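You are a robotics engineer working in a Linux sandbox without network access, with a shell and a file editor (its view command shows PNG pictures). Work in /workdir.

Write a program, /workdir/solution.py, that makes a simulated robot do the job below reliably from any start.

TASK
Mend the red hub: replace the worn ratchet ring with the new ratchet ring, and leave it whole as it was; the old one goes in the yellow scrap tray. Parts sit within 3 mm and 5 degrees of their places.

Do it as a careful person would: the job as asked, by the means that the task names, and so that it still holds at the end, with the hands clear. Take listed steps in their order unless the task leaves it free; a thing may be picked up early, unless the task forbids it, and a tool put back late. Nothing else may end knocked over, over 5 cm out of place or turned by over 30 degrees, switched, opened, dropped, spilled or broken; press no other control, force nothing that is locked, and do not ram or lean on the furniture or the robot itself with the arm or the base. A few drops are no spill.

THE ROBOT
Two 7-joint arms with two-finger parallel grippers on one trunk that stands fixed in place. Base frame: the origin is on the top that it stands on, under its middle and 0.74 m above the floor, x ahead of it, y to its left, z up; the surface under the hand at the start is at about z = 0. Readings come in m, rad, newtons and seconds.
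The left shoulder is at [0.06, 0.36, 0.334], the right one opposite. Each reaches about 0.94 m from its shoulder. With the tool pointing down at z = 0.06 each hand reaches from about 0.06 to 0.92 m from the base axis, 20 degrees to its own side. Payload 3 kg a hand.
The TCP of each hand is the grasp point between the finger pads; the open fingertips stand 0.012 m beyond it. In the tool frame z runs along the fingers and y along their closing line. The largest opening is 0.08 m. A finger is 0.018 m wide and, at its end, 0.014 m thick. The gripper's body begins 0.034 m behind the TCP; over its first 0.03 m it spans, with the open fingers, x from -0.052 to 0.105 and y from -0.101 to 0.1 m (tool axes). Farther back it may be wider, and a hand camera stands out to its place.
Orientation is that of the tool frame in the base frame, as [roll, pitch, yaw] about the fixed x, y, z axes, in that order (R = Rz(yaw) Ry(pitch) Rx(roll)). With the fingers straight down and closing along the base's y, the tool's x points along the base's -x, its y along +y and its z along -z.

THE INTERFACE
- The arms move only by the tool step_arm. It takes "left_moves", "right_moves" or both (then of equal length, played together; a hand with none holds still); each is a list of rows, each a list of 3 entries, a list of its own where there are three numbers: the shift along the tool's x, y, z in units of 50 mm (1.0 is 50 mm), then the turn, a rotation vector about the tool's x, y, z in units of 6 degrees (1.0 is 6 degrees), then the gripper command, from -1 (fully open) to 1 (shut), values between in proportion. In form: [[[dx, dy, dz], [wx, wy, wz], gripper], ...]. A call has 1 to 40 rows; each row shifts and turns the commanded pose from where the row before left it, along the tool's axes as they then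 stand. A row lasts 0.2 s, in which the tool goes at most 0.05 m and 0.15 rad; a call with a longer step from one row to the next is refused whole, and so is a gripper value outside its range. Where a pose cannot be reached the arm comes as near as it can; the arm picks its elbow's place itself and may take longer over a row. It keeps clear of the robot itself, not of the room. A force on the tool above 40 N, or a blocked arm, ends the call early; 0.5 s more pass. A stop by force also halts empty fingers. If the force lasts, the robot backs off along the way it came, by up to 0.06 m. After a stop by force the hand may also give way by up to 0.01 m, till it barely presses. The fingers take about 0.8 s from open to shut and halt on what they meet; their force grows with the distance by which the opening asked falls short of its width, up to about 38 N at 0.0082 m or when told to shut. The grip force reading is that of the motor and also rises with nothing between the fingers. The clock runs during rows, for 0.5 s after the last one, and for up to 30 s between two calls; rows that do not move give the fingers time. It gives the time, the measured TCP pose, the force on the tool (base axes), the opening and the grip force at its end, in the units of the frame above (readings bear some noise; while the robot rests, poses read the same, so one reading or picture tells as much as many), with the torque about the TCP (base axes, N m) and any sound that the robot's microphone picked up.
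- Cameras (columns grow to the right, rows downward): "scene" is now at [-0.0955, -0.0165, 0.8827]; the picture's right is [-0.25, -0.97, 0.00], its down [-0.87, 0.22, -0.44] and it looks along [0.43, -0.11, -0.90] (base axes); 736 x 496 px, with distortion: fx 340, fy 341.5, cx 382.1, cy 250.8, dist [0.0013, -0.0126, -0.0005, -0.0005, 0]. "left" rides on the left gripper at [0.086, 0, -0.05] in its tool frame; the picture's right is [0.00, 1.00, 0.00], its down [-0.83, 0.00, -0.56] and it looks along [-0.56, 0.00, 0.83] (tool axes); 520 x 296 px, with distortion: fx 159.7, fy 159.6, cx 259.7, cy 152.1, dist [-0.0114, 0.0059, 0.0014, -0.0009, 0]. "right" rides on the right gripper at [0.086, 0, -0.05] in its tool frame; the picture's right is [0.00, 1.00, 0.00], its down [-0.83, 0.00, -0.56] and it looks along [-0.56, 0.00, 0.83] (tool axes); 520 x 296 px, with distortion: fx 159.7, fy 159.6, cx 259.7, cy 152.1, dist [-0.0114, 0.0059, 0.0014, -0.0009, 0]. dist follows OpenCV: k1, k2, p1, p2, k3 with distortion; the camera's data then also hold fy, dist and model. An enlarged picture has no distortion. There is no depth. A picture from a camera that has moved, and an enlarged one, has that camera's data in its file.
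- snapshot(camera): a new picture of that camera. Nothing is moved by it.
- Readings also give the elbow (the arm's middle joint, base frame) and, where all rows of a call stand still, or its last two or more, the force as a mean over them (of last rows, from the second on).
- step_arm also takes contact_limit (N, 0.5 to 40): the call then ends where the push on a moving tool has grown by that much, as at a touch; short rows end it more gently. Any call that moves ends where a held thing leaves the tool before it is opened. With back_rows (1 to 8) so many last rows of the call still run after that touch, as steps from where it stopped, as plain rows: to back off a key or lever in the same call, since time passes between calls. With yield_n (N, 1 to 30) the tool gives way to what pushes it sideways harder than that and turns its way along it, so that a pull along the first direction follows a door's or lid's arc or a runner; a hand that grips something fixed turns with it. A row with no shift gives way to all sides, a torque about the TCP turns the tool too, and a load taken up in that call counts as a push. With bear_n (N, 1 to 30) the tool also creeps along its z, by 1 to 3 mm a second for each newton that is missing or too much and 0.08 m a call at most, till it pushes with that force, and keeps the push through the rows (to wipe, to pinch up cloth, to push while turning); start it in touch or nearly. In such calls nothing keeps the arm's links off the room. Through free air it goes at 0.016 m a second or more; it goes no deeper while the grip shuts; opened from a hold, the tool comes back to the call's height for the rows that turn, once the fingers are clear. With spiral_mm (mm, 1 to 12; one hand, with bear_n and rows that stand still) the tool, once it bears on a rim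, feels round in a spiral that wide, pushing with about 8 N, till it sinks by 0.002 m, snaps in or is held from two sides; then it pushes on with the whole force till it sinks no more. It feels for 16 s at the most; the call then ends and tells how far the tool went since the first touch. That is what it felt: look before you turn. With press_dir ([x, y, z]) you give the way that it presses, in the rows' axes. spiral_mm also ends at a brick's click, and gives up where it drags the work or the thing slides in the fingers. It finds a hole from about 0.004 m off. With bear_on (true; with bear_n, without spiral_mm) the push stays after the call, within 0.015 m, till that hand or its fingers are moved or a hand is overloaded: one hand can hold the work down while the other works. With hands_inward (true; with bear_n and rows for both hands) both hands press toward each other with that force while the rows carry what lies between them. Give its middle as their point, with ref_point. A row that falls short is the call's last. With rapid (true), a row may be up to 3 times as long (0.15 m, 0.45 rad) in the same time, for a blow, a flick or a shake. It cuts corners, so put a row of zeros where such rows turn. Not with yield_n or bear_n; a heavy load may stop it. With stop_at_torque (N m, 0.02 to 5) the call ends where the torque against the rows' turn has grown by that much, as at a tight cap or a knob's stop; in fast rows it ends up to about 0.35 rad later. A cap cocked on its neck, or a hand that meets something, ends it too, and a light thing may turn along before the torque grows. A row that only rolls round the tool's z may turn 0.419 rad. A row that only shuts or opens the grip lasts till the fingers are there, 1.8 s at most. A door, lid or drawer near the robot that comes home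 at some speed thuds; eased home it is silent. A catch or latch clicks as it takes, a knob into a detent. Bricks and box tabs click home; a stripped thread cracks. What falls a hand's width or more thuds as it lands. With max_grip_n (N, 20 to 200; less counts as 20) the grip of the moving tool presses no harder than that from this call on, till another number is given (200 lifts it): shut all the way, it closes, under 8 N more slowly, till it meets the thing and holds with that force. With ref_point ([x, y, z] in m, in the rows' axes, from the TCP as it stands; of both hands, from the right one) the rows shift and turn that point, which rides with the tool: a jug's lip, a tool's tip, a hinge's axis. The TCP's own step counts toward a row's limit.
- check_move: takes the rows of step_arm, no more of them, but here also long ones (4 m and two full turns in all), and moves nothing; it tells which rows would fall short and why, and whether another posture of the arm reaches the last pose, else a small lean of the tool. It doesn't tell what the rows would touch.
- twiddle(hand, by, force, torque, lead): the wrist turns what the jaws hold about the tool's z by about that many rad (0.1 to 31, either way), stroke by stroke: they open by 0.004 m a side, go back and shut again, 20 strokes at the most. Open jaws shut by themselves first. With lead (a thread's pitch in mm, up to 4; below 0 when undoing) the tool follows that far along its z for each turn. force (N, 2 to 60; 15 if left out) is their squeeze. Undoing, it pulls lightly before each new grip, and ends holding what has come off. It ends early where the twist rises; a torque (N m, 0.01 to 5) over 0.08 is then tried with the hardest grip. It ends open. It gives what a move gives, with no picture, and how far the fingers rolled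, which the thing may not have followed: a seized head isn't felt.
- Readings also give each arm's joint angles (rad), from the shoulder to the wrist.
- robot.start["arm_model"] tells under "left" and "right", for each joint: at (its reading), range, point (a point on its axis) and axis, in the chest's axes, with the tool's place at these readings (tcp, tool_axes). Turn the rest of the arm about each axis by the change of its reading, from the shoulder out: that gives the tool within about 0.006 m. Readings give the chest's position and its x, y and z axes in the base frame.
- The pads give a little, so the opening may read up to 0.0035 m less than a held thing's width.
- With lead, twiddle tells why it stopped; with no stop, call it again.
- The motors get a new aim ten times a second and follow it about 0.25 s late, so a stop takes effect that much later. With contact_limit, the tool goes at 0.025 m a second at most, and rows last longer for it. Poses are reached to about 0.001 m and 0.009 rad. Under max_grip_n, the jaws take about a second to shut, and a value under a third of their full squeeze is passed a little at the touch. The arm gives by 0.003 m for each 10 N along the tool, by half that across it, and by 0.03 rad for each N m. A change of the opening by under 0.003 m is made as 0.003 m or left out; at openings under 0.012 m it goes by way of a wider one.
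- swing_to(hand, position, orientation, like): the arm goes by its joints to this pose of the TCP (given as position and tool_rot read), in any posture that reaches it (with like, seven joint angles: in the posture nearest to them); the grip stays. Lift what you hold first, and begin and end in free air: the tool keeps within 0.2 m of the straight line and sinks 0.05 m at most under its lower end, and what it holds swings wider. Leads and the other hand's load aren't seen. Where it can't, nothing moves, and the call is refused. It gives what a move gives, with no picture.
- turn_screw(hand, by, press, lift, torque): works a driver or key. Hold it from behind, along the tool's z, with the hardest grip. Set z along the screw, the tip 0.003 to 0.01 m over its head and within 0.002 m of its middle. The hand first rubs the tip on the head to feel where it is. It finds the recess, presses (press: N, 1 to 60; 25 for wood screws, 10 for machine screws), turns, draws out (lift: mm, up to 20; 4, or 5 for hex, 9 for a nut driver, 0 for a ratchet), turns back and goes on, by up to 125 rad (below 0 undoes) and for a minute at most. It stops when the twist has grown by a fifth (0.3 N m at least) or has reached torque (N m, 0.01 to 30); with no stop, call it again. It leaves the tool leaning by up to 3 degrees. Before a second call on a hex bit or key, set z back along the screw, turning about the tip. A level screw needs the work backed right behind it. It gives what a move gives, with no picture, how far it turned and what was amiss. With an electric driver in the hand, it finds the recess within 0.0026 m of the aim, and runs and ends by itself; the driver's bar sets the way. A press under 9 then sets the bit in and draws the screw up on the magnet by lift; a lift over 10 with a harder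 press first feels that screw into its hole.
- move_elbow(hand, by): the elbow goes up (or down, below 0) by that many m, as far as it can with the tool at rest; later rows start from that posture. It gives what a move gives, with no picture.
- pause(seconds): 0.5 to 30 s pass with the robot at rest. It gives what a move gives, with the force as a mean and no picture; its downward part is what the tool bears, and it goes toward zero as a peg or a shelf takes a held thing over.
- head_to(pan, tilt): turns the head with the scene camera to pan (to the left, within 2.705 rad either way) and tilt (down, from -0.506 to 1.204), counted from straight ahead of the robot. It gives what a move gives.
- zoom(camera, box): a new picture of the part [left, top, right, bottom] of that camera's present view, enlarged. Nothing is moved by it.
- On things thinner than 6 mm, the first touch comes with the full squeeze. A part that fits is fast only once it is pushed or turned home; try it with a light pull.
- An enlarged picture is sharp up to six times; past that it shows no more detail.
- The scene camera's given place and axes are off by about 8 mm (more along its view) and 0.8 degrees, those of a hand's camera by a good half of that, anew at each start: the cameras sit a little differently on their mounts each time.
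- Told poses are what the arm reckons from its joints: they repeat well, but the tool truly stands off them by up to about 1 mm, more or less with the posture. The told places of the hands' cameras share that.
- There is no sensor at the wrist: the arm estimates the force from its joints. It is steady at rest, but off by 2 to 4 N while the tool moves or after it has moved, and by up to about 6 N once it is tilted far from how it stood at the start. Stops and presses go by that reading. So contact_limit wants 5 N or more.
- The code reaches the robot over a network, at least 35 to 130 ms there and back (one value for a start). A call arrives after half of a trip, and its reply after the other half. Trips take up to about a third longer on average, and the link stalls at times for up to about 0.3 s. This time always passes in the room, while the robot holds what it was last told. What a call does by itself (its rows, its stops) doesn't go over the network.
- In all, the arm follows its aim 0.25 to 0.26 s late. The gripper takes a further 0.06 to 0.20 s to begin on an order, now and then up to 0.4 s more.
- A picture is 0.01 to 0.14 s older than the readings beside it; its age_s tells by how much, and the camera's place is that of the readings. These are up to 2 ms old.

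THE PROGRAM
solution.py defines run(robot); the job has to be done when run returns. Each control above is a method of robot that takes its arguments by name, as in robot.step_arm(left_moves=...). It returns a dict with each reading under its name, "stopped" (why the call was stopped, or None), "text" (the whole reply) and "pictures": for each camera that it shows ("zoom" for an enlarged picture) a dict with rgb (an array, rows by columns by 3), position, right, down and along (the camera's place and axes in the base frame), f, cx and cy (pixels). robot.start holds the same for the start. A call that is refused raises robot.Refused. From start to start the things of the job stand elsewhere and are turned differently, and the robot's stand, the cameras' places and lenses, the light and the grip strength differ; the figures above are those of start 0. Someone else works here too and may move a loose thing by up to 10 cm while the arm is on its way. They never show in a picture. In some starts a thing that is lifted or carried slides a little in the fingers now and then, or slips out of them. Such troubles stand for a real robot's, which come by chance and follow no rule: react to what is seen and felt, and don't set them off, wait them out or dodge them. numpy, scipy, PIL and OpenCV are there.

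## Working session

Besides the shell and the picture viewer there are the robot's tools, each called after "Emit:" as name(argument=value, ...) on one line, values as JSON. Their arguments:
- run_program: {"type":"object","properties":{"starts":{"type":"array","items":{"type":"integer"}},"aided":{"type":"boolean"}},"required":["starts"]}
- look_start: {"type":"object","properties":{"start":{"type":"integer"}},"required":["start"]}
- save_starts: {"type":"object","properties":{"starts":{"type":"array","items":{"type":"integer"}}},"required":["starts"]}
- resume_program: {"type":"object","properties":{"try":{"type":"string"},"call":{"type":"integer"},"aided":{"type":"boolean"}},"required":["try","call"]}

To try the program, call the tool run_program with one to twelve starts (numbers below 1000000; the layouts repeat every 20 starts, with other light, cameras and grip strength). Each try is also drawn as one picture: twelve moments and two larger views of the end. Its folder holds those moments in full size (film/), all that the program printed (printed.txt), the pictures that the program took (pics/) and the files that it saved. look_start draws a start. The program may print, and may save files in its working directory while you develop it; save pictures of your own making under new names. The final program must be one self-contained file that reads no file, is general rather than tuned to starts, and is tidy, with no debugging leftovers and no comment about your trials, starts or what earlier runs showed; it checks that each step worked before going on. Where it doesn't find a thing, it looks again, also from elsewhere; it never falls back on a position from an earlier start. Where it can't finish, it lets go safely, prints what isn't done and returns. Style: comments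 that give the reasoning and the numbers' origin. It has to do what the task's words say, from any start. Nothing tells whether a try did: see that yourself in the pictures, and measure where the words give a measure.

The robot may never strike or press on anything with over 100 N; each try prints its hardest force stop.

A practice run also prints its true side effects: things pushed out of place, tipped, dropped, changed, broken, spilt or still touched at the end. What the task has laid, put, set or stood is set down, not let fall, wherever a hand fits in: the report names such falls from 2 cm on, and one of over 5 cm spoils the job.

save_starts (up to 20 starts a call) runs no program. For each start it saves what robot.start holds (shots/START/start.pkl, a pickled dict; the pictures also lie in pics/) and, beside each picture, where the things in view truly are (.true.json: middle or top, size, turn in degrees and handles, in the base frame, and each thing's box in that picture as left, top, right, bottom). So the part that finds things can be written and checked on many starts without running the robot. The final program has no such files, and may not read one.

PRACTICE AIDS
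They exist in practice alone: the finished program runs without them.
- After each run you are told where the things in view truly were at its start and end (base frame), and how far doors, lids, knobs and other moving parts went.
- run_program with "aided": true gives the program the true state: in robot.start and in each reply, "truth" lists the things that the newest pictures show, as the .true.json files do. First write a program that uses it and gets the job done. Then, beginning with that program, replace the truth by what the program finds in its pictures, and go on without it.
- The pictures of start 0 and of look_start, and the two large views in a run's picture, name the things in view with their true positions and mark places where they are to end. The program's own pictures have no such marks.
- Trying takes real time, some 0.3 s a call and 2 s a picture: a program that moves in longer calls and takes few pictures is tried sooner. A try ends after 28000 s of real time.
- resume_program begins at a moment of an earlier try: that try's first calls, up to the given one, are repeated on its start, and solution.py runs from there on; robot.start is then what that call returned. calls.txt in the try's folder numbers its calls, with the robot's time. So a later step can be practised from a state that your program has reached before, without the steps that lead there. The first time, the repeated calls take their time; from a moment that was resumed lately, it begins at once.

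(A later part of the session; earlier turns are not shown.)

```bash
cd /workdir && cat src/i_job2.py
```

```text
    # Taking and putting.

    def ways_in(self, part, arms):
        """Arms and grips for the part, the best first. Where the map leaves no room
        at all it may only be too cautious, so the least cramped grips come last."""
        if on_axle(part):
            heights, choices = self.heights_at_axle(), [[end_grips(part, part.pose)]]
        else:
            heights = self.heights(without=part, likely=True)
            choices = [useful_grips(part, part.pose), spare_grips(part, part.pose)]
        chances = []
        for arm, grips in (pair for families in choices for pair in itertools.product(arms, families)):
            tools = [tool for tool, _ in grips]
            openings = [breadth(part, inv(tool) @ part.pose) + SLACK for tool in tools]
            for number in itertools.islice(self.fitting(arm, tools, openings, heights), 4):
                yield arm, *grips[number]
            chances += [(arm, *pair) for pair in zip(grips, openings)]

        rooms, doubts = {arm: self.room(arm, heights, TIGHT) for arm in arms}, []
        for arm, (tool, tilt), opening in chances:
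            joints = arm.solve(tool)
            if joints is not None:
                fingers = rooms[arm].overlap(carry(tool, finger_points(opening)))
                hand = rooms[arm].overlap(hand=np.vstack([carry(tool, HAND), arm.link_points(joints)]))
                if 0 < max(hand.max(), fingers.max()) < LEVELS[-1] and arm.can_sink(tool, ABOVE_HUB):
                    doubts.append((np.mean(fingers > 0) + 10 * hand.mean(), arm, tool, tilt))
        for doubt in sorted(doubts, key=lambda doubt: doubt[0])[:8]:
            yield doubt[1:]

    def take(self, part, arms):
        """Grip the part and lift it clear."""
        if on_axle(part):
            self.use(self.arms[0])
            arms = self.arms[:1]
            if not self.check_axle(part):
                raise Trouble(f"the {part.name} is not on the hub")
        planned, part.square = part.pose, on_axle(part) or lean(part.pose) < STANDING
        for arm, tool, part.tilt in self.ways_in(part, arms):
            dbg('   grip', part.name, arm.side, tool[:3, 3], np.degrees([np.pi - lean(tool), part.tilt]))  #D
            self.use(arm)
            widest = breadth(part, inv(tool) @ planned)
            if on_axle(part):
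                if not (self.travel(shift(z=ABOVE_HUB - tool[2, 3]) @ tool) and arm.can_go(tool)):
                    continue
                arm.open_to(widest + SLACK)
            elif not self.approach(tool, widest + SLACK, part):
                continue
            elif not self.check(part, part.pose):
                raise Trouble(f"the {part.name} is no longer where it was")
            if arm.lower(self.off_the_axle(part.pose @ inv(planned) @ tool)) < 2 * MM:
                break
            arm.rise(HOVER)
            part.pose = planned
        else:
            raise Stuck(f"the {part.name} lies where no hand can grip it")

        arm.open_to(0)
        # The pads give, so the opening reads up to 3.5 mm under the width. Off its
        # axis, the body may be caught by its foot, which is 5 mm wider.
        if not part.width - 4.5 * MM < arm.opening < widest + (2 if part.square else 6) * MM:
            self.let_go(part)
            raise Trouble(f"the fingers missed the {part.name}")
        part.in_hand = inv(arm.tool) @ part.pose
        part.in_hand[1, 3] -= (part.in_hand @ part.middle)[1, 3]    # the jaws have centred it
        way = AXLE_TOP + 15 * MM - part.pose[2, 3] if on_axle(part) else 20 * MM
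        part.pose, part.where = None, "hand"
        # The cap takes up to 25 N, for which the arm stretches by 8 mm: so slowly at first.
        if arm.rise(14 * MM, 2 * MM) or arm.rise(way - 8 * MM):
            raise Trouble(f"the {part.name} does not come free")

    def off_the_axle(self, tool):
        """Raised, if the gripper's body would otherwise come down on the axle's top."""
        if norm((tool - self.bench.hub)[:2, 3]) > 0.02:
            return tool
        top = carry(inv(tool) @ self.bench.hub, ring_of(6.1 * MM, AXLE_TOP))
        return shift(z=max(0, (top[:, 2].min() + PALM - MM) / tool[2, 2])) @ tool

    def let_go(self, part):
        """Open, and draw the hand straight up and off the part."""
        self.arm.open_to(max(self.arm.opening, part.width) + SLACK)
        part.where = "axle" if self.over_axle() else "bench"
        part.pose = None
        self.arm.rise(HOVER, 8 * MM)

    def over_axle(self):
        return norm((self.arm.tool - self.bench.hub)[:2, 3]) < 0.03

    def measure_in_hand(self, part):
        """See how the part sits in the fingers now; it may have slid or tipped."""
        arm = self.arm
        pose = arm.tool @ part.in_hand
        if arm.opening > part.width - 6 * MM:
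            view = arm.look_at(carry(pose, part.corners()), 9 * MM)
            slides = grid(span(8 * MM, 0.5 * MM), span(0.5 * MM, 0.5 * MM), span(13 * MM, 0.5 * MM))
            tips = span(24 * DEG, 4 * DEG)
            middle = shift(*(part.in_hand @ part.middle)[:3, 3])
            guesses = [arm.tool @ middle @ turn(y=tip) @ inv(middle) @ part.in_hand for tip in tips]
            # Depth shows only faintly in one view, so no change is assumed without cause.
            costs = [0.006 * abs(slides[:, 0]) / MM + 0.002 * abs(slides[:, 2]) / MM
                     + 0.003 * abs(tip) / DEG for tip in tips]
            pose, agreement = seek(part.shape, [view], guesses, slides @ arm.tool[:3, :3].T,
                                   [0.7 * MM] * 3 + [DEG], costs=costs, blur=0.2 * MM)
            dbg('   in hand', (inv(arm.tool) @ pose - part.in_hand)[:3, 3] * 1000, rotvec(inv(arm.tool) @ pose @ inv(part.in_hand)) / DEG)  #D
            if shows(part, pose, agreement, [view]):
                # Along the line of sight, the picture is no surer than what was expected.
                pose, sight = inv(arm.tool) @ pose, arm.mount[:3, 3] - middle[:3, 3]
                deeper = (pose @ part.middle - middle)[:3, 3] @ sight / norm(sight)
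                part.in_hand = shift(*-np.clip(deeper / 2, -MM, MM) * sight / norm(sight)) @ pose
                return True
            return False
        raise Trouble(f"the {part.name} is no longer in the fingers")

    def spots(self):
        """Bare places on the bench, the best first: roomy, about 13 cm from the hub,
        and not so near the robot's own body that the arm is cramped."""
        room = cv2.distanceTransform((self.heights() == 0).astype(np.uint8), cv2.DIST_L2, 5) * CELL
        merit = 1 + 3 * np.minimum(room, 0.055) - 0.6 * abs(away_from(self.bench.hub[:3, 3]) - 0.13)
        for place, wanted in [(np.zeros(2), 0.24)] + [(arm.shoulder, 0.3) for arm in self.arms]:
            merit -= (wanted - away_from(place)).clip(0)
        return list(itertools.islice(peaks(merit * (room > 0.03), 0.03, 0), 30))

    def reachable(self, part, places, arm):
        """Those places at which this arm has a useful grip on the part, standing."""
        heights, opening = self.heights(likely=True), part.width + SLACK
        tools = [tool for grips in useful_grips(part, shift()) for tool, _ in grips]
        return [place for place in places if next(self.fitting(
            arm, [shift(*place) @ tool for tool in tools], opening, heights, [TIGHT]), -1) >= 0]

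    def set_down(self, part, places, level):
        """Set the held part down at the best of these places, on a surface this high.
        False if this arm can do it at none of them."""
        arm = self.arm
        yaw = np.arctan2(-arm.tool[0, 1], arm.tool[1, 1])

        def tool_for(place, spin, tip):
            pose = hand_down((0, 0, 0), yaw + spin, part.tilt + tip) @ part.in_hand
            if part.square and not tip:
                pose = levelled(pose)
            pose = shift(*place - (pose @ part.middle)[:2, 3]) @ pose
            return part.rested(pose, level) @ inv(part.in_hand)

        def ways_down():
            """A flat part may be set down on its edge, for more room or more reach."""
            heights = self.heights(likely=True)
            for tip in TILTS[abs(TILTS) <= max(part.topples - 40 * DEG, 0) * part.square]:
                choices = list(itertools.product(places, SPINS, [tip]))
                tools = [tool_for(*choice) for choice in choices]
                for number in itertools.islice(self.fitting(arm, tools, part.width + SLACK, heights), 4):
                    yield tools[number], choices[number]

        for tool, choice in ways_down():
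            dbg('   down', part.name, arm.side, tool[:3, 3], np.degrees([part.tilt, choice[2]]))  #D
            if not self.approach(tool, part.width + SLACK, part):
                continue
            if not self.still_free(part, choice[0], level):
                self.resurvey()
                raise Trouble("something has moved where the part was to go")
            self.measure_in_hand(part)
            # Aimed 3 mm too deep, so that it is the touch that ends the way.
            if arm.lower(shift(z=-3 * MM) @ tool_for(*choice)) > 12 * MM:
                arm.rise(HOVER)
                self.resurvey()
                raise Trouble(f"something is in the way where the {part.name} was to go")
            pose = arm.tool @ part.in_hand
            arm.rise(0.7 * MM)
            self.let_go(part)
            within = 10 * MM if lean(pose) < 5 * DEG else 20 * MM
            self.check(part, part.rested(levelled(pose) if lean(pose) < part.topples else pose, level), within)
            return True
        return False

    def still_free(self, part, place, level):
        """Someone else works here too, so a place is looked at just before it is used."""
        patch = np.vstack([ring_of(radius * MM, level) for radius in (6, 12, 18, 24)]) + [*place, 0]
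        view = self.arm.look_at(patch, 20 * MM)
        pixels = view.project(patch)
        load = view.project(carry(self.arm.tool @ part.in_hand, part.corners()))
        pixels = pixels[pixels[:, 1] < load[:, 1].min() - 10]
        wanted = coloured(view, "gold") if level else plain(view, 2).astype(np.float32)
        dbg('   free', len(pixels), sample(wanted, pixels[None]).mean() if len(pixels) else -1)  #D
        return not len(pixels) or sample(wanted, pixels[None]).mean() > 0.9

    def in_tray(self, part):
        """Whether the part has yellow all round it, as the tray may have been moved."""
        around = ring_of(part.shape.radius + 7 * MM, TRAY_FLOOR) + [*part.pose[:2, 3], 0]
        view = self.arm.look_at(around, 10 * MM)
        dbg('   in tray', sample(coloured(view, "gold"), view.project(around)[None]).mean())  #D
        return sample(coloured(view, "gold"), view.project(around)[None]).mean() > 0.7

    def tray_places(self):
        """Places well inside the tray, as it stands now, the middle first."""
        if self.bench.tray is None:
            self.resurvey()
        if self.bench.tray is None:
            raise Stuck("no yellow tray was found")
        depth = self.bench.tray.depth(PLACES)
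        return list(peaks(depth, 0.01, 0.032))

    def thread(self, part):
        """Lower the held part over the axle to its seat, and let go of it there.
        False if it is held at a tilt for which the hand has no room at the hub."""
        arm = self.arm

        def tool_for(z, spin):
            pose = hand_down((0, 0, 0), self.hub_yaw + spin, part.tilt) @ part.in_hand
            pose = shift(*(self.bench.hub - pose)[:3, 3] + [0, 0, z]) @ levelled(pose)
            return pose @ inv(part.in_hand)

        tools = [tool_for(part.seat, spin) for spin in SPINS]
        for number in self.fitting(arm, tools, part.width + SLACK, self.heights_at_axle(), [TIGHT]):
            if self.travel(tool_for(AXLE_TOP + 28 * MM, SPINS[number])):
                break
        else:
            return False
        spin = SPINS[number]
        arm.heard = ""
        for attempt in range(3):
            self.measure_in_hand(part)
            home = self.off_the_axle(tool_for(part.seat - MM, spin))
            arm.lower(tool_for(AXLE_TOP + 3 * MM, spin))
            self.slide_on(home, 6 * MM if part is self.cap else 2.5 * MM)
            dbg('   thread', part.name, (arm.tool - home)[:3, 3] * 1000)  #D
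            if (arm.tool @ part.in_hand)[2, 3] < AXLE_TOP - 4 * MM:
                break
            arm.rise(28 * MM)       # it stands on the axle's top: measure again
        else:
            raise Trouble(f"the {part.name} does not go over the axle")
        if part is self.cap:
            self.press()
        self.let_go(part)
        self.check_axle(part)
        return True

    def slide_on(self, home, near):
        """Down the axle till the hand is this near home. Its bevels take up about 1 mm
        of error, at some 12 N; where the part stops on a rim, it is tried all round."""
        arm = self.arm
        for aside in [np.zeros(3)] * 2 + list(ring_of(1.2 * MM, 0, 6)[[0, 3, 1, 5, 2, 4]]):
            left = arm.tool[2, 3] - home[2, 3]
            if left < near:
                return
            if aside.any():
                arm.step(arm.rows(shift(*aside[:2], left + 1.5 * MM) @ home, 3 * MM))
            if not arm.rise(home[2, 3] - arm.tool[2, 3], 2 * MM, contact_limit=14):
                return

    def press(self):
        """Push down till the cap snaps home, which takes up to about 25 N. The arm gives
        by 0.3 mm for each newton, so a step of 1 mm adds some 3 N."""
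        arm = self.arm
        pushed = 0.0
        while "snap" not in arm.heard and arm.reading("force")[2] < 32 and pushed < 25 * MM:
            arm.rise(-1.5 * MM, 0.75 * MM)
            pushed += 1.5 * MM
        arm.rise(max(arm.reading("force")[2], 0) * 0.3 * MM, 2 * MM)
        self.cap_is_fast = "snap" in arm.heard

    def press_cap(self):
        """Push on the cap's top with the shut fingers."""
        arm = self.arm
        if not self.travel(self.hub_hand(ABOVE_HUB)):
            raise Stuck("the arm cannot get over the hub")
        arm.open_to(0)
        arm.lower(self.hub_hand(self.cap.seat + self.cap.height + TIPS - 2 * MM))
        self.press()
        arm.rise(20 * MM)
        arm.open_to(OPEN)
        if not self.check_axle(self.cap) or self.cap.where != "hub":
            raise Stuck("the end cap is not home")

    # The order of the work.

    def advance(self, part, goal):
        """Do the next thing that brings this part nearer to its goal."""
        main, other = self.arms
        if part.where != "hand":
            if part.pose is None:
                return self.search(part)
            # The arm that takes it should be one that can also deliver it.
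            arms = [other, main] if goal == "tray" and part.relayed else [main, other]
            self.take(part, arms)
        fit_for_axle = part.square and part.tilt in TILTS[:4] and self.arm is main
        if goal == "hub" and fit_for_axle and self.thread(part):
            return
        if goal == "tray" and self.set_down(part, self.tray_places(), TRAY_FLOOR):
            if part.pose is not None and self.in_tray(part):
                part.where = "tray"
            return
        # By way of the bench it gets a better grip, or comes to the other arm.
        part.relayed = goal == "tray" and self.arm is main
        spots = self.spots()
        handy = self.reachable(part, spots, other if part.relayed else main)
        if not (self.set_down(part, handy, 0) or self.set_down(part, spots, 0)):
            raise Stuck(f"there is no place for the {part.name}")

    def bring(self, part, goal):
        for _ in range(20):
            if part.where == goal and part.pose is not None:
                return
            try:
                self.advance(part, goal)
            except Trouble as trouble:
                print(trouble)
                if part.where == "hand" and self.arm.opening < part.width - 6 * MM:
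                    self.robot.pause(seconds=3)     # it may still be rolling
                    self.let_go(part)
                    part.where = "axle"             # the first place to look
        raise Stuck(f"the {part.name} did not get to the {goal}")

    def mend(self):
        for arm in self.arms:       # back from the wall, before anything is swung
            if arm.tool[0, 3] > 0.46:
                arm.step(arm.rows(shift(x=0.46 - arm.tool[0, 3]) @ arm.tool, 25 * MM))
        for self.arm in self.arms + self.arms[:1]:
            self.park()
        self.arm = None
        self.find_hub()
        self.find_new_ring()
        for part in (self.cap, self.body, self.spring):
            self.bring(part, "bench")
        self.bring(self.worn, "tray")
        self.measure_axle()
        for part in (self.new, self.spring, self.body, self.cap):
            self.bring(part, "hub")
        if not self.cap_is_fast:
            self.press_cap()
        if not self.inspect(self.worn, self.worn.pose[:2, 3], sides=1):     # someone may have moved it
            self.worn.pose = None
        self.bring(self.worn, "tray")

    def leave(self):
        """Put down what is still in the hand, and take the hand away from the work."""
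        part = self.held()
        try:
            if part and not self.set_down(part, self.spots(), 0):
                self.arm.rise(-self.arm.tool[2, 3], 2 * MM, contact_limit=TOUCH)
        except (Stuck, Trouble) as reason:
            print(reason)
        if self.held():
            self.let_go(part)
        if self.arm and not self.park():
            self.arm.rise(HOVER)


def changed(view, before):
    """1 where a picture differs from an earlier one taken from about the same pose."""
    height, width = view.rgb.shape[:2]
    pixels = grid(np.arange(height), np.arange(width))[:, ::-1].reshape(height, width, 2)
    pixels = before.project(view.on_level(pixels, 0))
    earlier = sample(before.smooth, pixels)
    # Against the range of each pixel's neighbours, as edges never match exactly.
    over = np.maximum(view.smooth - cv2.dilate(earlier, disc(1)), cv2.erode(earlier, disc(1)) - view.smooth)
    return (over.max(2) / 0.04 - 0.4).clip(0, 1) * before.holds(pixels, 3)


def run(robot):
    job = Job(robot)
    try:
        job.mend()
        print("The hub is mended, and the worn ring lies in the scrap tray.")
    except (Stuck, Trouble, robot.Refused) as reason:
        print(f"Not done: {reason}.")
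    job.leave()
```

```bash
cd /workdir && cat src/f_bench.py src/g_grips.py
```

```text
# ---------------------------------------------------------------- the bench
# The cameras give no depth, but wherever a picture shows bare bench, the whole
# line of sight to it is free. Pictures from several sides thus carve out a map
# of the greatest height that anything can have at each place.

CELL = 4 * MM
CORNER = np.array([-0.1, -0.8])
CELLS = (225, 400)
LEVELS = np.array([2, 6, 10, 15, 21, 27, 33, 40, 50, 65, 80, 100, 120, 140, 160,
                   180, 200, 230, 260, 290, 330]) * MM
PLACES = (CORNER + grid(*map(np.arange, CELLS)) * CELL).reshape(*CELLS, 2)


def cell_of(points):
    cells = np.rint((np.asarray(points)[..., :2] - CORNER) / CELL).astype(int)
    return tuple(np.moveaxis(np.clip(cells, 0, np.array(CELLS) - 1), -1, 0))


def away_from(place):
    return norm(PLACES - place[:2], axis=2)


def disc(radius):
    return cv2.getStructuringElement(cv2.MORPH_ELLIPSE, (2 * int(round(radius)) + 1,) * 2)


def laid_out(view, image, z):
    """An image of this view, laid onto the map's cells at the height z."""
    lens = np.array([[view.focal, 0, view.middle[0]], [0, view.focal, view.middle[1]], [0, 0, 1]])
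    cells = [[0, CELL, CORNER[0]], [CELL, 0, CORNER[1]], [0, 0, z], [0, 0, 1]]
    return cv2.warpPerspective(image.astype(np.float32), lens @ inv(view.camera)[:3] @ cells,
                               CELLS[::-1], flags=cv2.INTER_LINEAR | cv2.WARP_INVERSE_MAP)


def mean_of(views, images, z):
    """The mean of the images over those views that show each cell."""
    count = sum(laid_out(view, np.ones(view.rgb.shape[:2]), z) for view in views)
    return sum(laid_out(*pair, z) for pair in zip(views, images)) / np.maximum(count, 1)


def views_of(stations):
    return [view for views in stations.values() for view in views]


def peaks(image, apart, least):
    """The places of a map's highest values, best first and this far apart."""
    image = image.copy()
    while image.max() > least:
        place = PLACES[np.unravel_index(image.argmax(), CELLS)]
        image[away_from(place) < apart] = 0
        yield place


def plain(view, lenience=1):
    """Where a picture has no edges. Shadows are soft and do not count."""
    slope = cv2.GaussianBlur(view.slope, (0, 0), 1.0)
    return slope < lenience * (2.2 * view.grain + 0.003)


def bench_grey(views):
    """The commonest colour of plain surfaces in views from above is the bench's."""
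    colours = np.vstack([view.smooth[plain(view)] ** 2 + 0.01 for view in views])
    counts, bins = np.histogram(colours[:, 1], np.arange(0.1, 1, 0.04))
    return np.median(colours[abs(colours[:, 1] - bins[counts.argmax()] - 0.02) < 0.04], axis=0)


def bare(view, known=None):
    """Where a picture shows the bench itself: large plain patches of its grey, or
    (given the cells known to be bare) plain patches that mostly lie on those."""
    tint = (view.smooth ** 2 + 0.01) / view.grey
    light = tint.mean(2)
    grey = (abs(tint / light[..., None] - 1).max(2) < 0.1) & (light > 0.15) & (light < 1.3)
    # Opened, so that no patch leaks into a grey thing through a gap in its outline.
    patches = cv2.morphologyEx((plain(view) & grey).astype(np.uint8), cv2.MORPH_OPEN, disc(2))
    count, labels, stats, _ = cv2.connectedComponentsWithStats(patches, connectivity=4)
    good = np.zeros(count, bool)
    for label in np.flatnonzero(stats[1:, cv2.CC_STAT_AREA] > 0.015 * labels.size) + 1:
        inside = labels == label
        if known is None:
            good[label] = 0.7 < np.median(light[inside]) < 1.15
        else:
            good[label] = known[cell_of(view.on_level(np.argwhere(inside)[::20, ::-1], 0))].mean() > 0.6
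    return good[labels]


def stereo(stations):
    """For each level and cell, how well the fine detail round it matches between the
    stations' pictures: up to 1 where a surface lies there, about 0 elsewhere."""
    def detail(view):
        fine, coarse = (cv2.GaussianBlur(view.smooth, (0, 0), blur) for blur in (1.2, 5))
        return np.dstack([fine - coarse, np.ones(fine.shape[:2])])

    def around(image):
        return cv2.GaussianBlur(image.astype(np.float32), (0, 0), 12 * MM / CELL)

    stations = [[(view, detail(view)) for view in views] for views in stations]
    matches = []
    for z in LEVELS:
        laid = np.array([sum(laid_out(*pair, z) for pair in station) for station in stations])
        seen = laid[..., 3:] > 0.99
        laid, count = laid[..., :3] / np.maximum(laid[..., 3:], 1) * seen, seen.sum((0, 3))
        own = (laid ** 2).sum((0, 3))
        shared = (laid.sum(0) ** 2).sum(2) - own
        matches.append(around(shared) / (around(own * (count - 1)) + 2e-4) * (count > 2))
    return np.array(matches)


class Tray:
    """The yellow tray: the pose of its middle on the bench, and its half sides."""

    def __init__(self, pose, half):
        self.pose, self.half = pose, half

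    @classmethod
    def find(cls, views):
        """The largest yellow patch, if it fills a rectangle large enough for the job."""
        yellow = mean_of(views, [coloured(view, "gold") for view in views], TRAY_RIM) > 0.55
        yellow = cv2.morphologyEx(yellow.astype(np.uint8), cv2.MORPH_OPEN, disc(5))
        outlines = cv2.findContours(yellow, cv2.RETR_EXTERNAL, cv2.CHAIN_APPROX_NONE)[0]
        if not outlines:
            return None
        outline = max(outlines, key=cv2.contourArea)
        middle, sides, angle = cv2.minAreaRect(outline[:, 0, ::-1].astype(np.float32))
        if min(sides) * CELL < 0.06 or cv2.contourArea(outline) < 0.7 * np.prod(sides):
            return None
        return cls(shift(*(CORNER + np.array(middle) * CELL)) @ turn(z=angle * DEG),
                   (np.array(sides) + 1) * CELL / 2)

    def depth(self, places):
        """How far inside the rim's outer edge these places lie."""
        local = (np.asarray(places)[..., :2] - self.pose[:2, 3]) @ self.pose[:2, :2]
        return (self.half - abs(local)).min(-1)


class Bench:
    def __init__(self, bases):
        self.free = np.zeros((len(LEVELS), *CELLS), bool)
        self.matched = np.full(CELLS, LEVELS[-1])       # heights by stereo, where it is clear
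        self.bases = bases      # of the arms, whose shaded white can pass for the bench
        self.hub = None         # pose of the hub's axis on the bench
        self.tray = None

    def carve(self, view, mask, above=0.0, cells=True):
        """The lines of sight through this mask are free down to the height above."""
        for free, z in zip(self.free, LEVELS):
            if above <= z < view.camera[2, 3] - 0.03:
                free |= (laid_out(view, mask, z) > 0.9) & cells

    def survey(self, stations):
        """Start the map afresh. The plate and the tray are of known height, so
        their colours tell of free space too (near them: leaflets have colours also)."""
        views = views_of(stations)
        self.free[:] = False
        self.tray = Tray.find(views)
        for view in views:
            self.carve(view, bare(view))
            self.carve(view, coloured(view, "blue"), PLATE_TOP, away_from(self.hub[:3, 3]) < 0.1)
            if self.tray:
                self.carve(view, coloured(view, "gold"), TRAY_RIM, self.tray.depth(PLACES) > -0.03)
        # Carving leaves a steep roof over flat things. Stereo shows their true tops;
        # the highest level that matches at all well counts, with 8 mm to spare.
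        matches = stereo(stations.values()) * (LEVELS[:, None, None] <= self.heights() + 10 * MM)
        best = matches.max(0)
        tops = (LEVELS[:, None, None] * (matches > 0.5 * best)).max(0)
        self.matched = np.where(best > 0.35, tops + 8 * MM, LEVELS[-1])

    def refine(self, view):
        """A close-up trims the outlines that the survey left too wide."""
        if view.camera[2, 2] < -np.cos(45 * DEG):
            self.carve(view, bare(view, self.free[0]))

    def forget(self, place, radius):
        """What stood here is a part, and parts are kept track of one by one."""
        self.free[:, away_from(place) < radius] = True

    def heights(self, parts=(), likely=False):
        """The greatest height that anything may have in each cell, or else the likely one."""
        # Things stand on the bench: what floats over two free levels is only unseen.
        clear = self.free[:-1] & self.free[1:]
        heights = np.where(clear.any(0), np.r_[0, LEVELS[1:]][clear.argmax(0)], LEVELS[-1])
        if likely:
            heights = np.minimum(heights, self.matched)
        for base in self.bases:
            heights[away_from(base) < 0.09] = LEVELS[-1]
        if self.tray:
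            depth = self.tray.depth(PLACES)
            heights[depth > 0] = TRAY_RIM
            heights[depth > 8 * MM] = TRAY_FLOOR
        if self.hub is not None:
            # Over its flange the hub's own shape is known better than the carving shows it.
            out = away_from(self.hub[:3, 3])
            top = np.select([out < 12 * MM, out < 22 * MM], [0.177, 0.161], 0.12)
            heights = np.where(out < 0.032, top, heights)
            heights = np.where((out >= 0.032) & (out < 0.06), np.minimum(heights, 0.12), heights)
        for part in parts:
            corners = carry(part.pose, part.corners())
            outline = cv2.convexHull(np.transpose(cell_of(corners))[:, ::-1].astype(np.int32))
            covered = cv2.fillConvexPoly(np.zeros(CELLS, np.uint8), outline, 1) > 0
            heights[covered] = np.maximum(heights[covered], corners[:, 2].max())
        return heights.astype(np.float32)


class Room:
    """Tells whether the arm fits in. The fingers are placed to the millimetre and
    move slowly near things, so they get a smaller margin than hand and wrist."""

    def __init__(self, heights, finger_margin, margin):
        self.for_fingers = cv2.dilate(heights, disc(finger_margin / CELL)) - 0.5 * MM
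        self.for_hand = cv2.dilate(heights, disc(margin / CELL)) + margin / 2

    def overlap(self, fingers=np.zeros((0, 3)), hand=np.zeros((0, 3))):
        """How deep each of these points lies in things; 0 for those that are clear."""
        return np.r_[self.for_fingers[cell_of(fingers)] - fingers[:, 2],
                     self.for_hand[cell_of(hand)] - hand[:, 2]].clip(0)


def hub_likeness(views):
    """For each cell, how like the hub's axis it looks: a red flange that ends where
    it should, high over a blue plate. Flat drawings of it fail by their parallax."""
    def share(colour, radius, z):
        kernel = disc(radius / CELL) - np.pad(disc(radius / CELL - 1), 1)
        seen = mean_of(views, [coloured(view, colour) for view in views], z)
        return cv2.filter2D(seen, -1, kernel / kernel.sum())
    flange = share("red", 24 * MM, 0.108) - share("red", 40 * MM, 0.108)
    return np.sqrt(flange.clip(0) * share("blue", 40 * MM, PLATE_TOP).clip(0))


# ---------------------------------------------------------------- grips

SPINS = np.array(sorted(range(-165, 181, 15), key=abs)) * DEG      # the least turn first
TILTS = np.radians([0, 15, -15, 30, -28, 45])       # the last two are too much for the axle
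SLACK = 12 * MM         # the fingers open this much wider than a part
STANDING = 30 * DEG     # a part that leans less is gripped along its axis


def useful_grips(part, pose):
    """Families of grips from which the part can be stood up or put on the axle, the
    best first. A grip is a tool pose, and the hand's tilt for setting the part down."""
    if lean(pose) > STANDING:
        return [turning_grips(part, pose)]
    return [end_grips(part, pose)] + [carrying_grips(part, pose, tilt) for tilt in TILTS[1:4]]


def spare_grips(part, pose):
    """Families of grips that only get the part out of a cramped place."""
    return [carrying_grips(part, pose, tilt) for tilt in TILTS[0 if lean(pose) > STANDING else 4:]]


def end_grips(part, pose):
    """Grips along the part's axis, from above."""
    return [(pose @ hand_down((0, 0, part.hold), spin), 0.0) for spin in SPINS]


def turning_grips(part, pose):
    """Grips that take a fallen part across its axis, so that tilting the hand
    stands it up. Near the bench the hand can tilt from about -30 to 55 degrees,
    so a part that is upside down is first laid on its side. Best first."""
    axis, fallen = pose[:3, 2], lean(pose)
    goal = 90 * DEG if fallen > 130 * DEG else 0.0
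    # On its side a narrow ring stays up only if it is put down nearly square.
    allowed = 12 * DEG if goal else part.topples - 12 * DEG
    bearings = SPINS[::2] if fallen > 172 * DEG else [np.arctan2(axis[1], axis[0])]
    middle = (pose @ part.middle)[:3, 3]
    grips = []
    for bearing, way, tilt in itertools.product(bearings, (1, -1), np.arange(-33, 58, 3) * DEG):
        if way * tilt < -20 * DEG:
            continue
        tool = hand_down(middle, bearing + (way < 0) * np.pi, tilt)
        for short in np.arange(0, allowed, 3 * DEG):
            last = tilt - way * (fallen - goal - short)
            grip = place_pads(part, pose, tool, last) if -36 * DEG < last < 64 * DEG else None
            if grip is not None:
                grips.append((short + 0.1 * max(abs(tilt), abs(last)), grip, last))
                break
    return [grip[1:] for grip in sorted(grips, key=lambda grip: grip[0])]


def carrying_grips(part, pose, tilt):
    """Grips from all sides with the hand at this tilt, that keep the part as it lies."""
    middle = (pose @ part.middle)[:3, 3]
    tools = [place_pads(part, pose, hand_down(middle, yaw, tilt), tilt) for yaw in SPINS]
    return sorted([(tool, tilt) for tool in tools if tool is not None],
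                  key=lambda grip: round(abs(grip[0][:3, 1] @ pose[:3, 2]) * 4))


def breadth(part, pose):
    """Of the part at this pose in the tool's frame, along the fingers' closing line."""
    across = abs(pose[1, 2])
    return part.width * np.sqrt(1 - min(across, 1) ** 2) + part.height * across


def place_pads(part, pose, tool, last):
    """Slide this grip till the pads hold most of the part, while fingers and hand
    stay off the bench both now and at the last tilt. None if they can't."""
    in_hand, corners = inv(tool) @ pose, part.corners()
    slides = grid(span(16 * MM, MM), [0], span(20 * MM, MM))
    fits = np.ones(len(slides), bool)
    for up in (tool[2, :3], hand_down((0, 0, 0), 0, last)[2, :3]):
        ground = (carry(in_hand, corners) @ up).min()
        lowest = min((FINGER @ up).min() - 1 * MM, (HAND @ up).min() - 4.5 * MM)
        fits &= slides @ up + lowest > ground
    # The pads, less their rounded rim, on the part's axis where it is as wide as its grip.
    wall = carry(in_hand, np.linspace(*part.wall, 30)[:, None] * [0, 0, 1]) - slides[:, None]
    held = ((abs(wall[..., 0]) < 8 * MM) & (abs(wall[..., 2] - 3 * MM) < 8 * MM)).mean(1)
    held = held * np.ptp(part.wall) * fits - 0.05 * norm(wall.mean(1) - [0, 0, 3 * MM], axis=1)
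    return tool @ shift(*slides[held.argmax()]) if held.max() > 4 * MM else None


def resting_poses(part, place):
    """Ways in which a part may lie at this place: standing, fallen, or propped up."""
    poses = []
    for tipped, count in ((0, 1), (180, 1), (90, 24), (20, 8), (160, 8),
                          (45, 12), (135, 12), (70, 12), (110, 12)):
        if part.shape in (RING, SPRING) and tipped > 90:       # their outlines are the same both ways
            continue
        for bearing in np.linspace(0, 2 * np.pi, count, endpoint=False):
            pose = shift(*place) @ turn(z=bearing) @ turn(y=tipped * DEG) @ inv(part.middle)
            poses.append(part.rested(pose, 0))
    return poses


def levelled(pose):
    """The same pose with its z axis straight up."""
    return shift(*pose[:3, 3]) @ turn(z=np.arctan2(pose[1, 0], pose[0, 0]))
```

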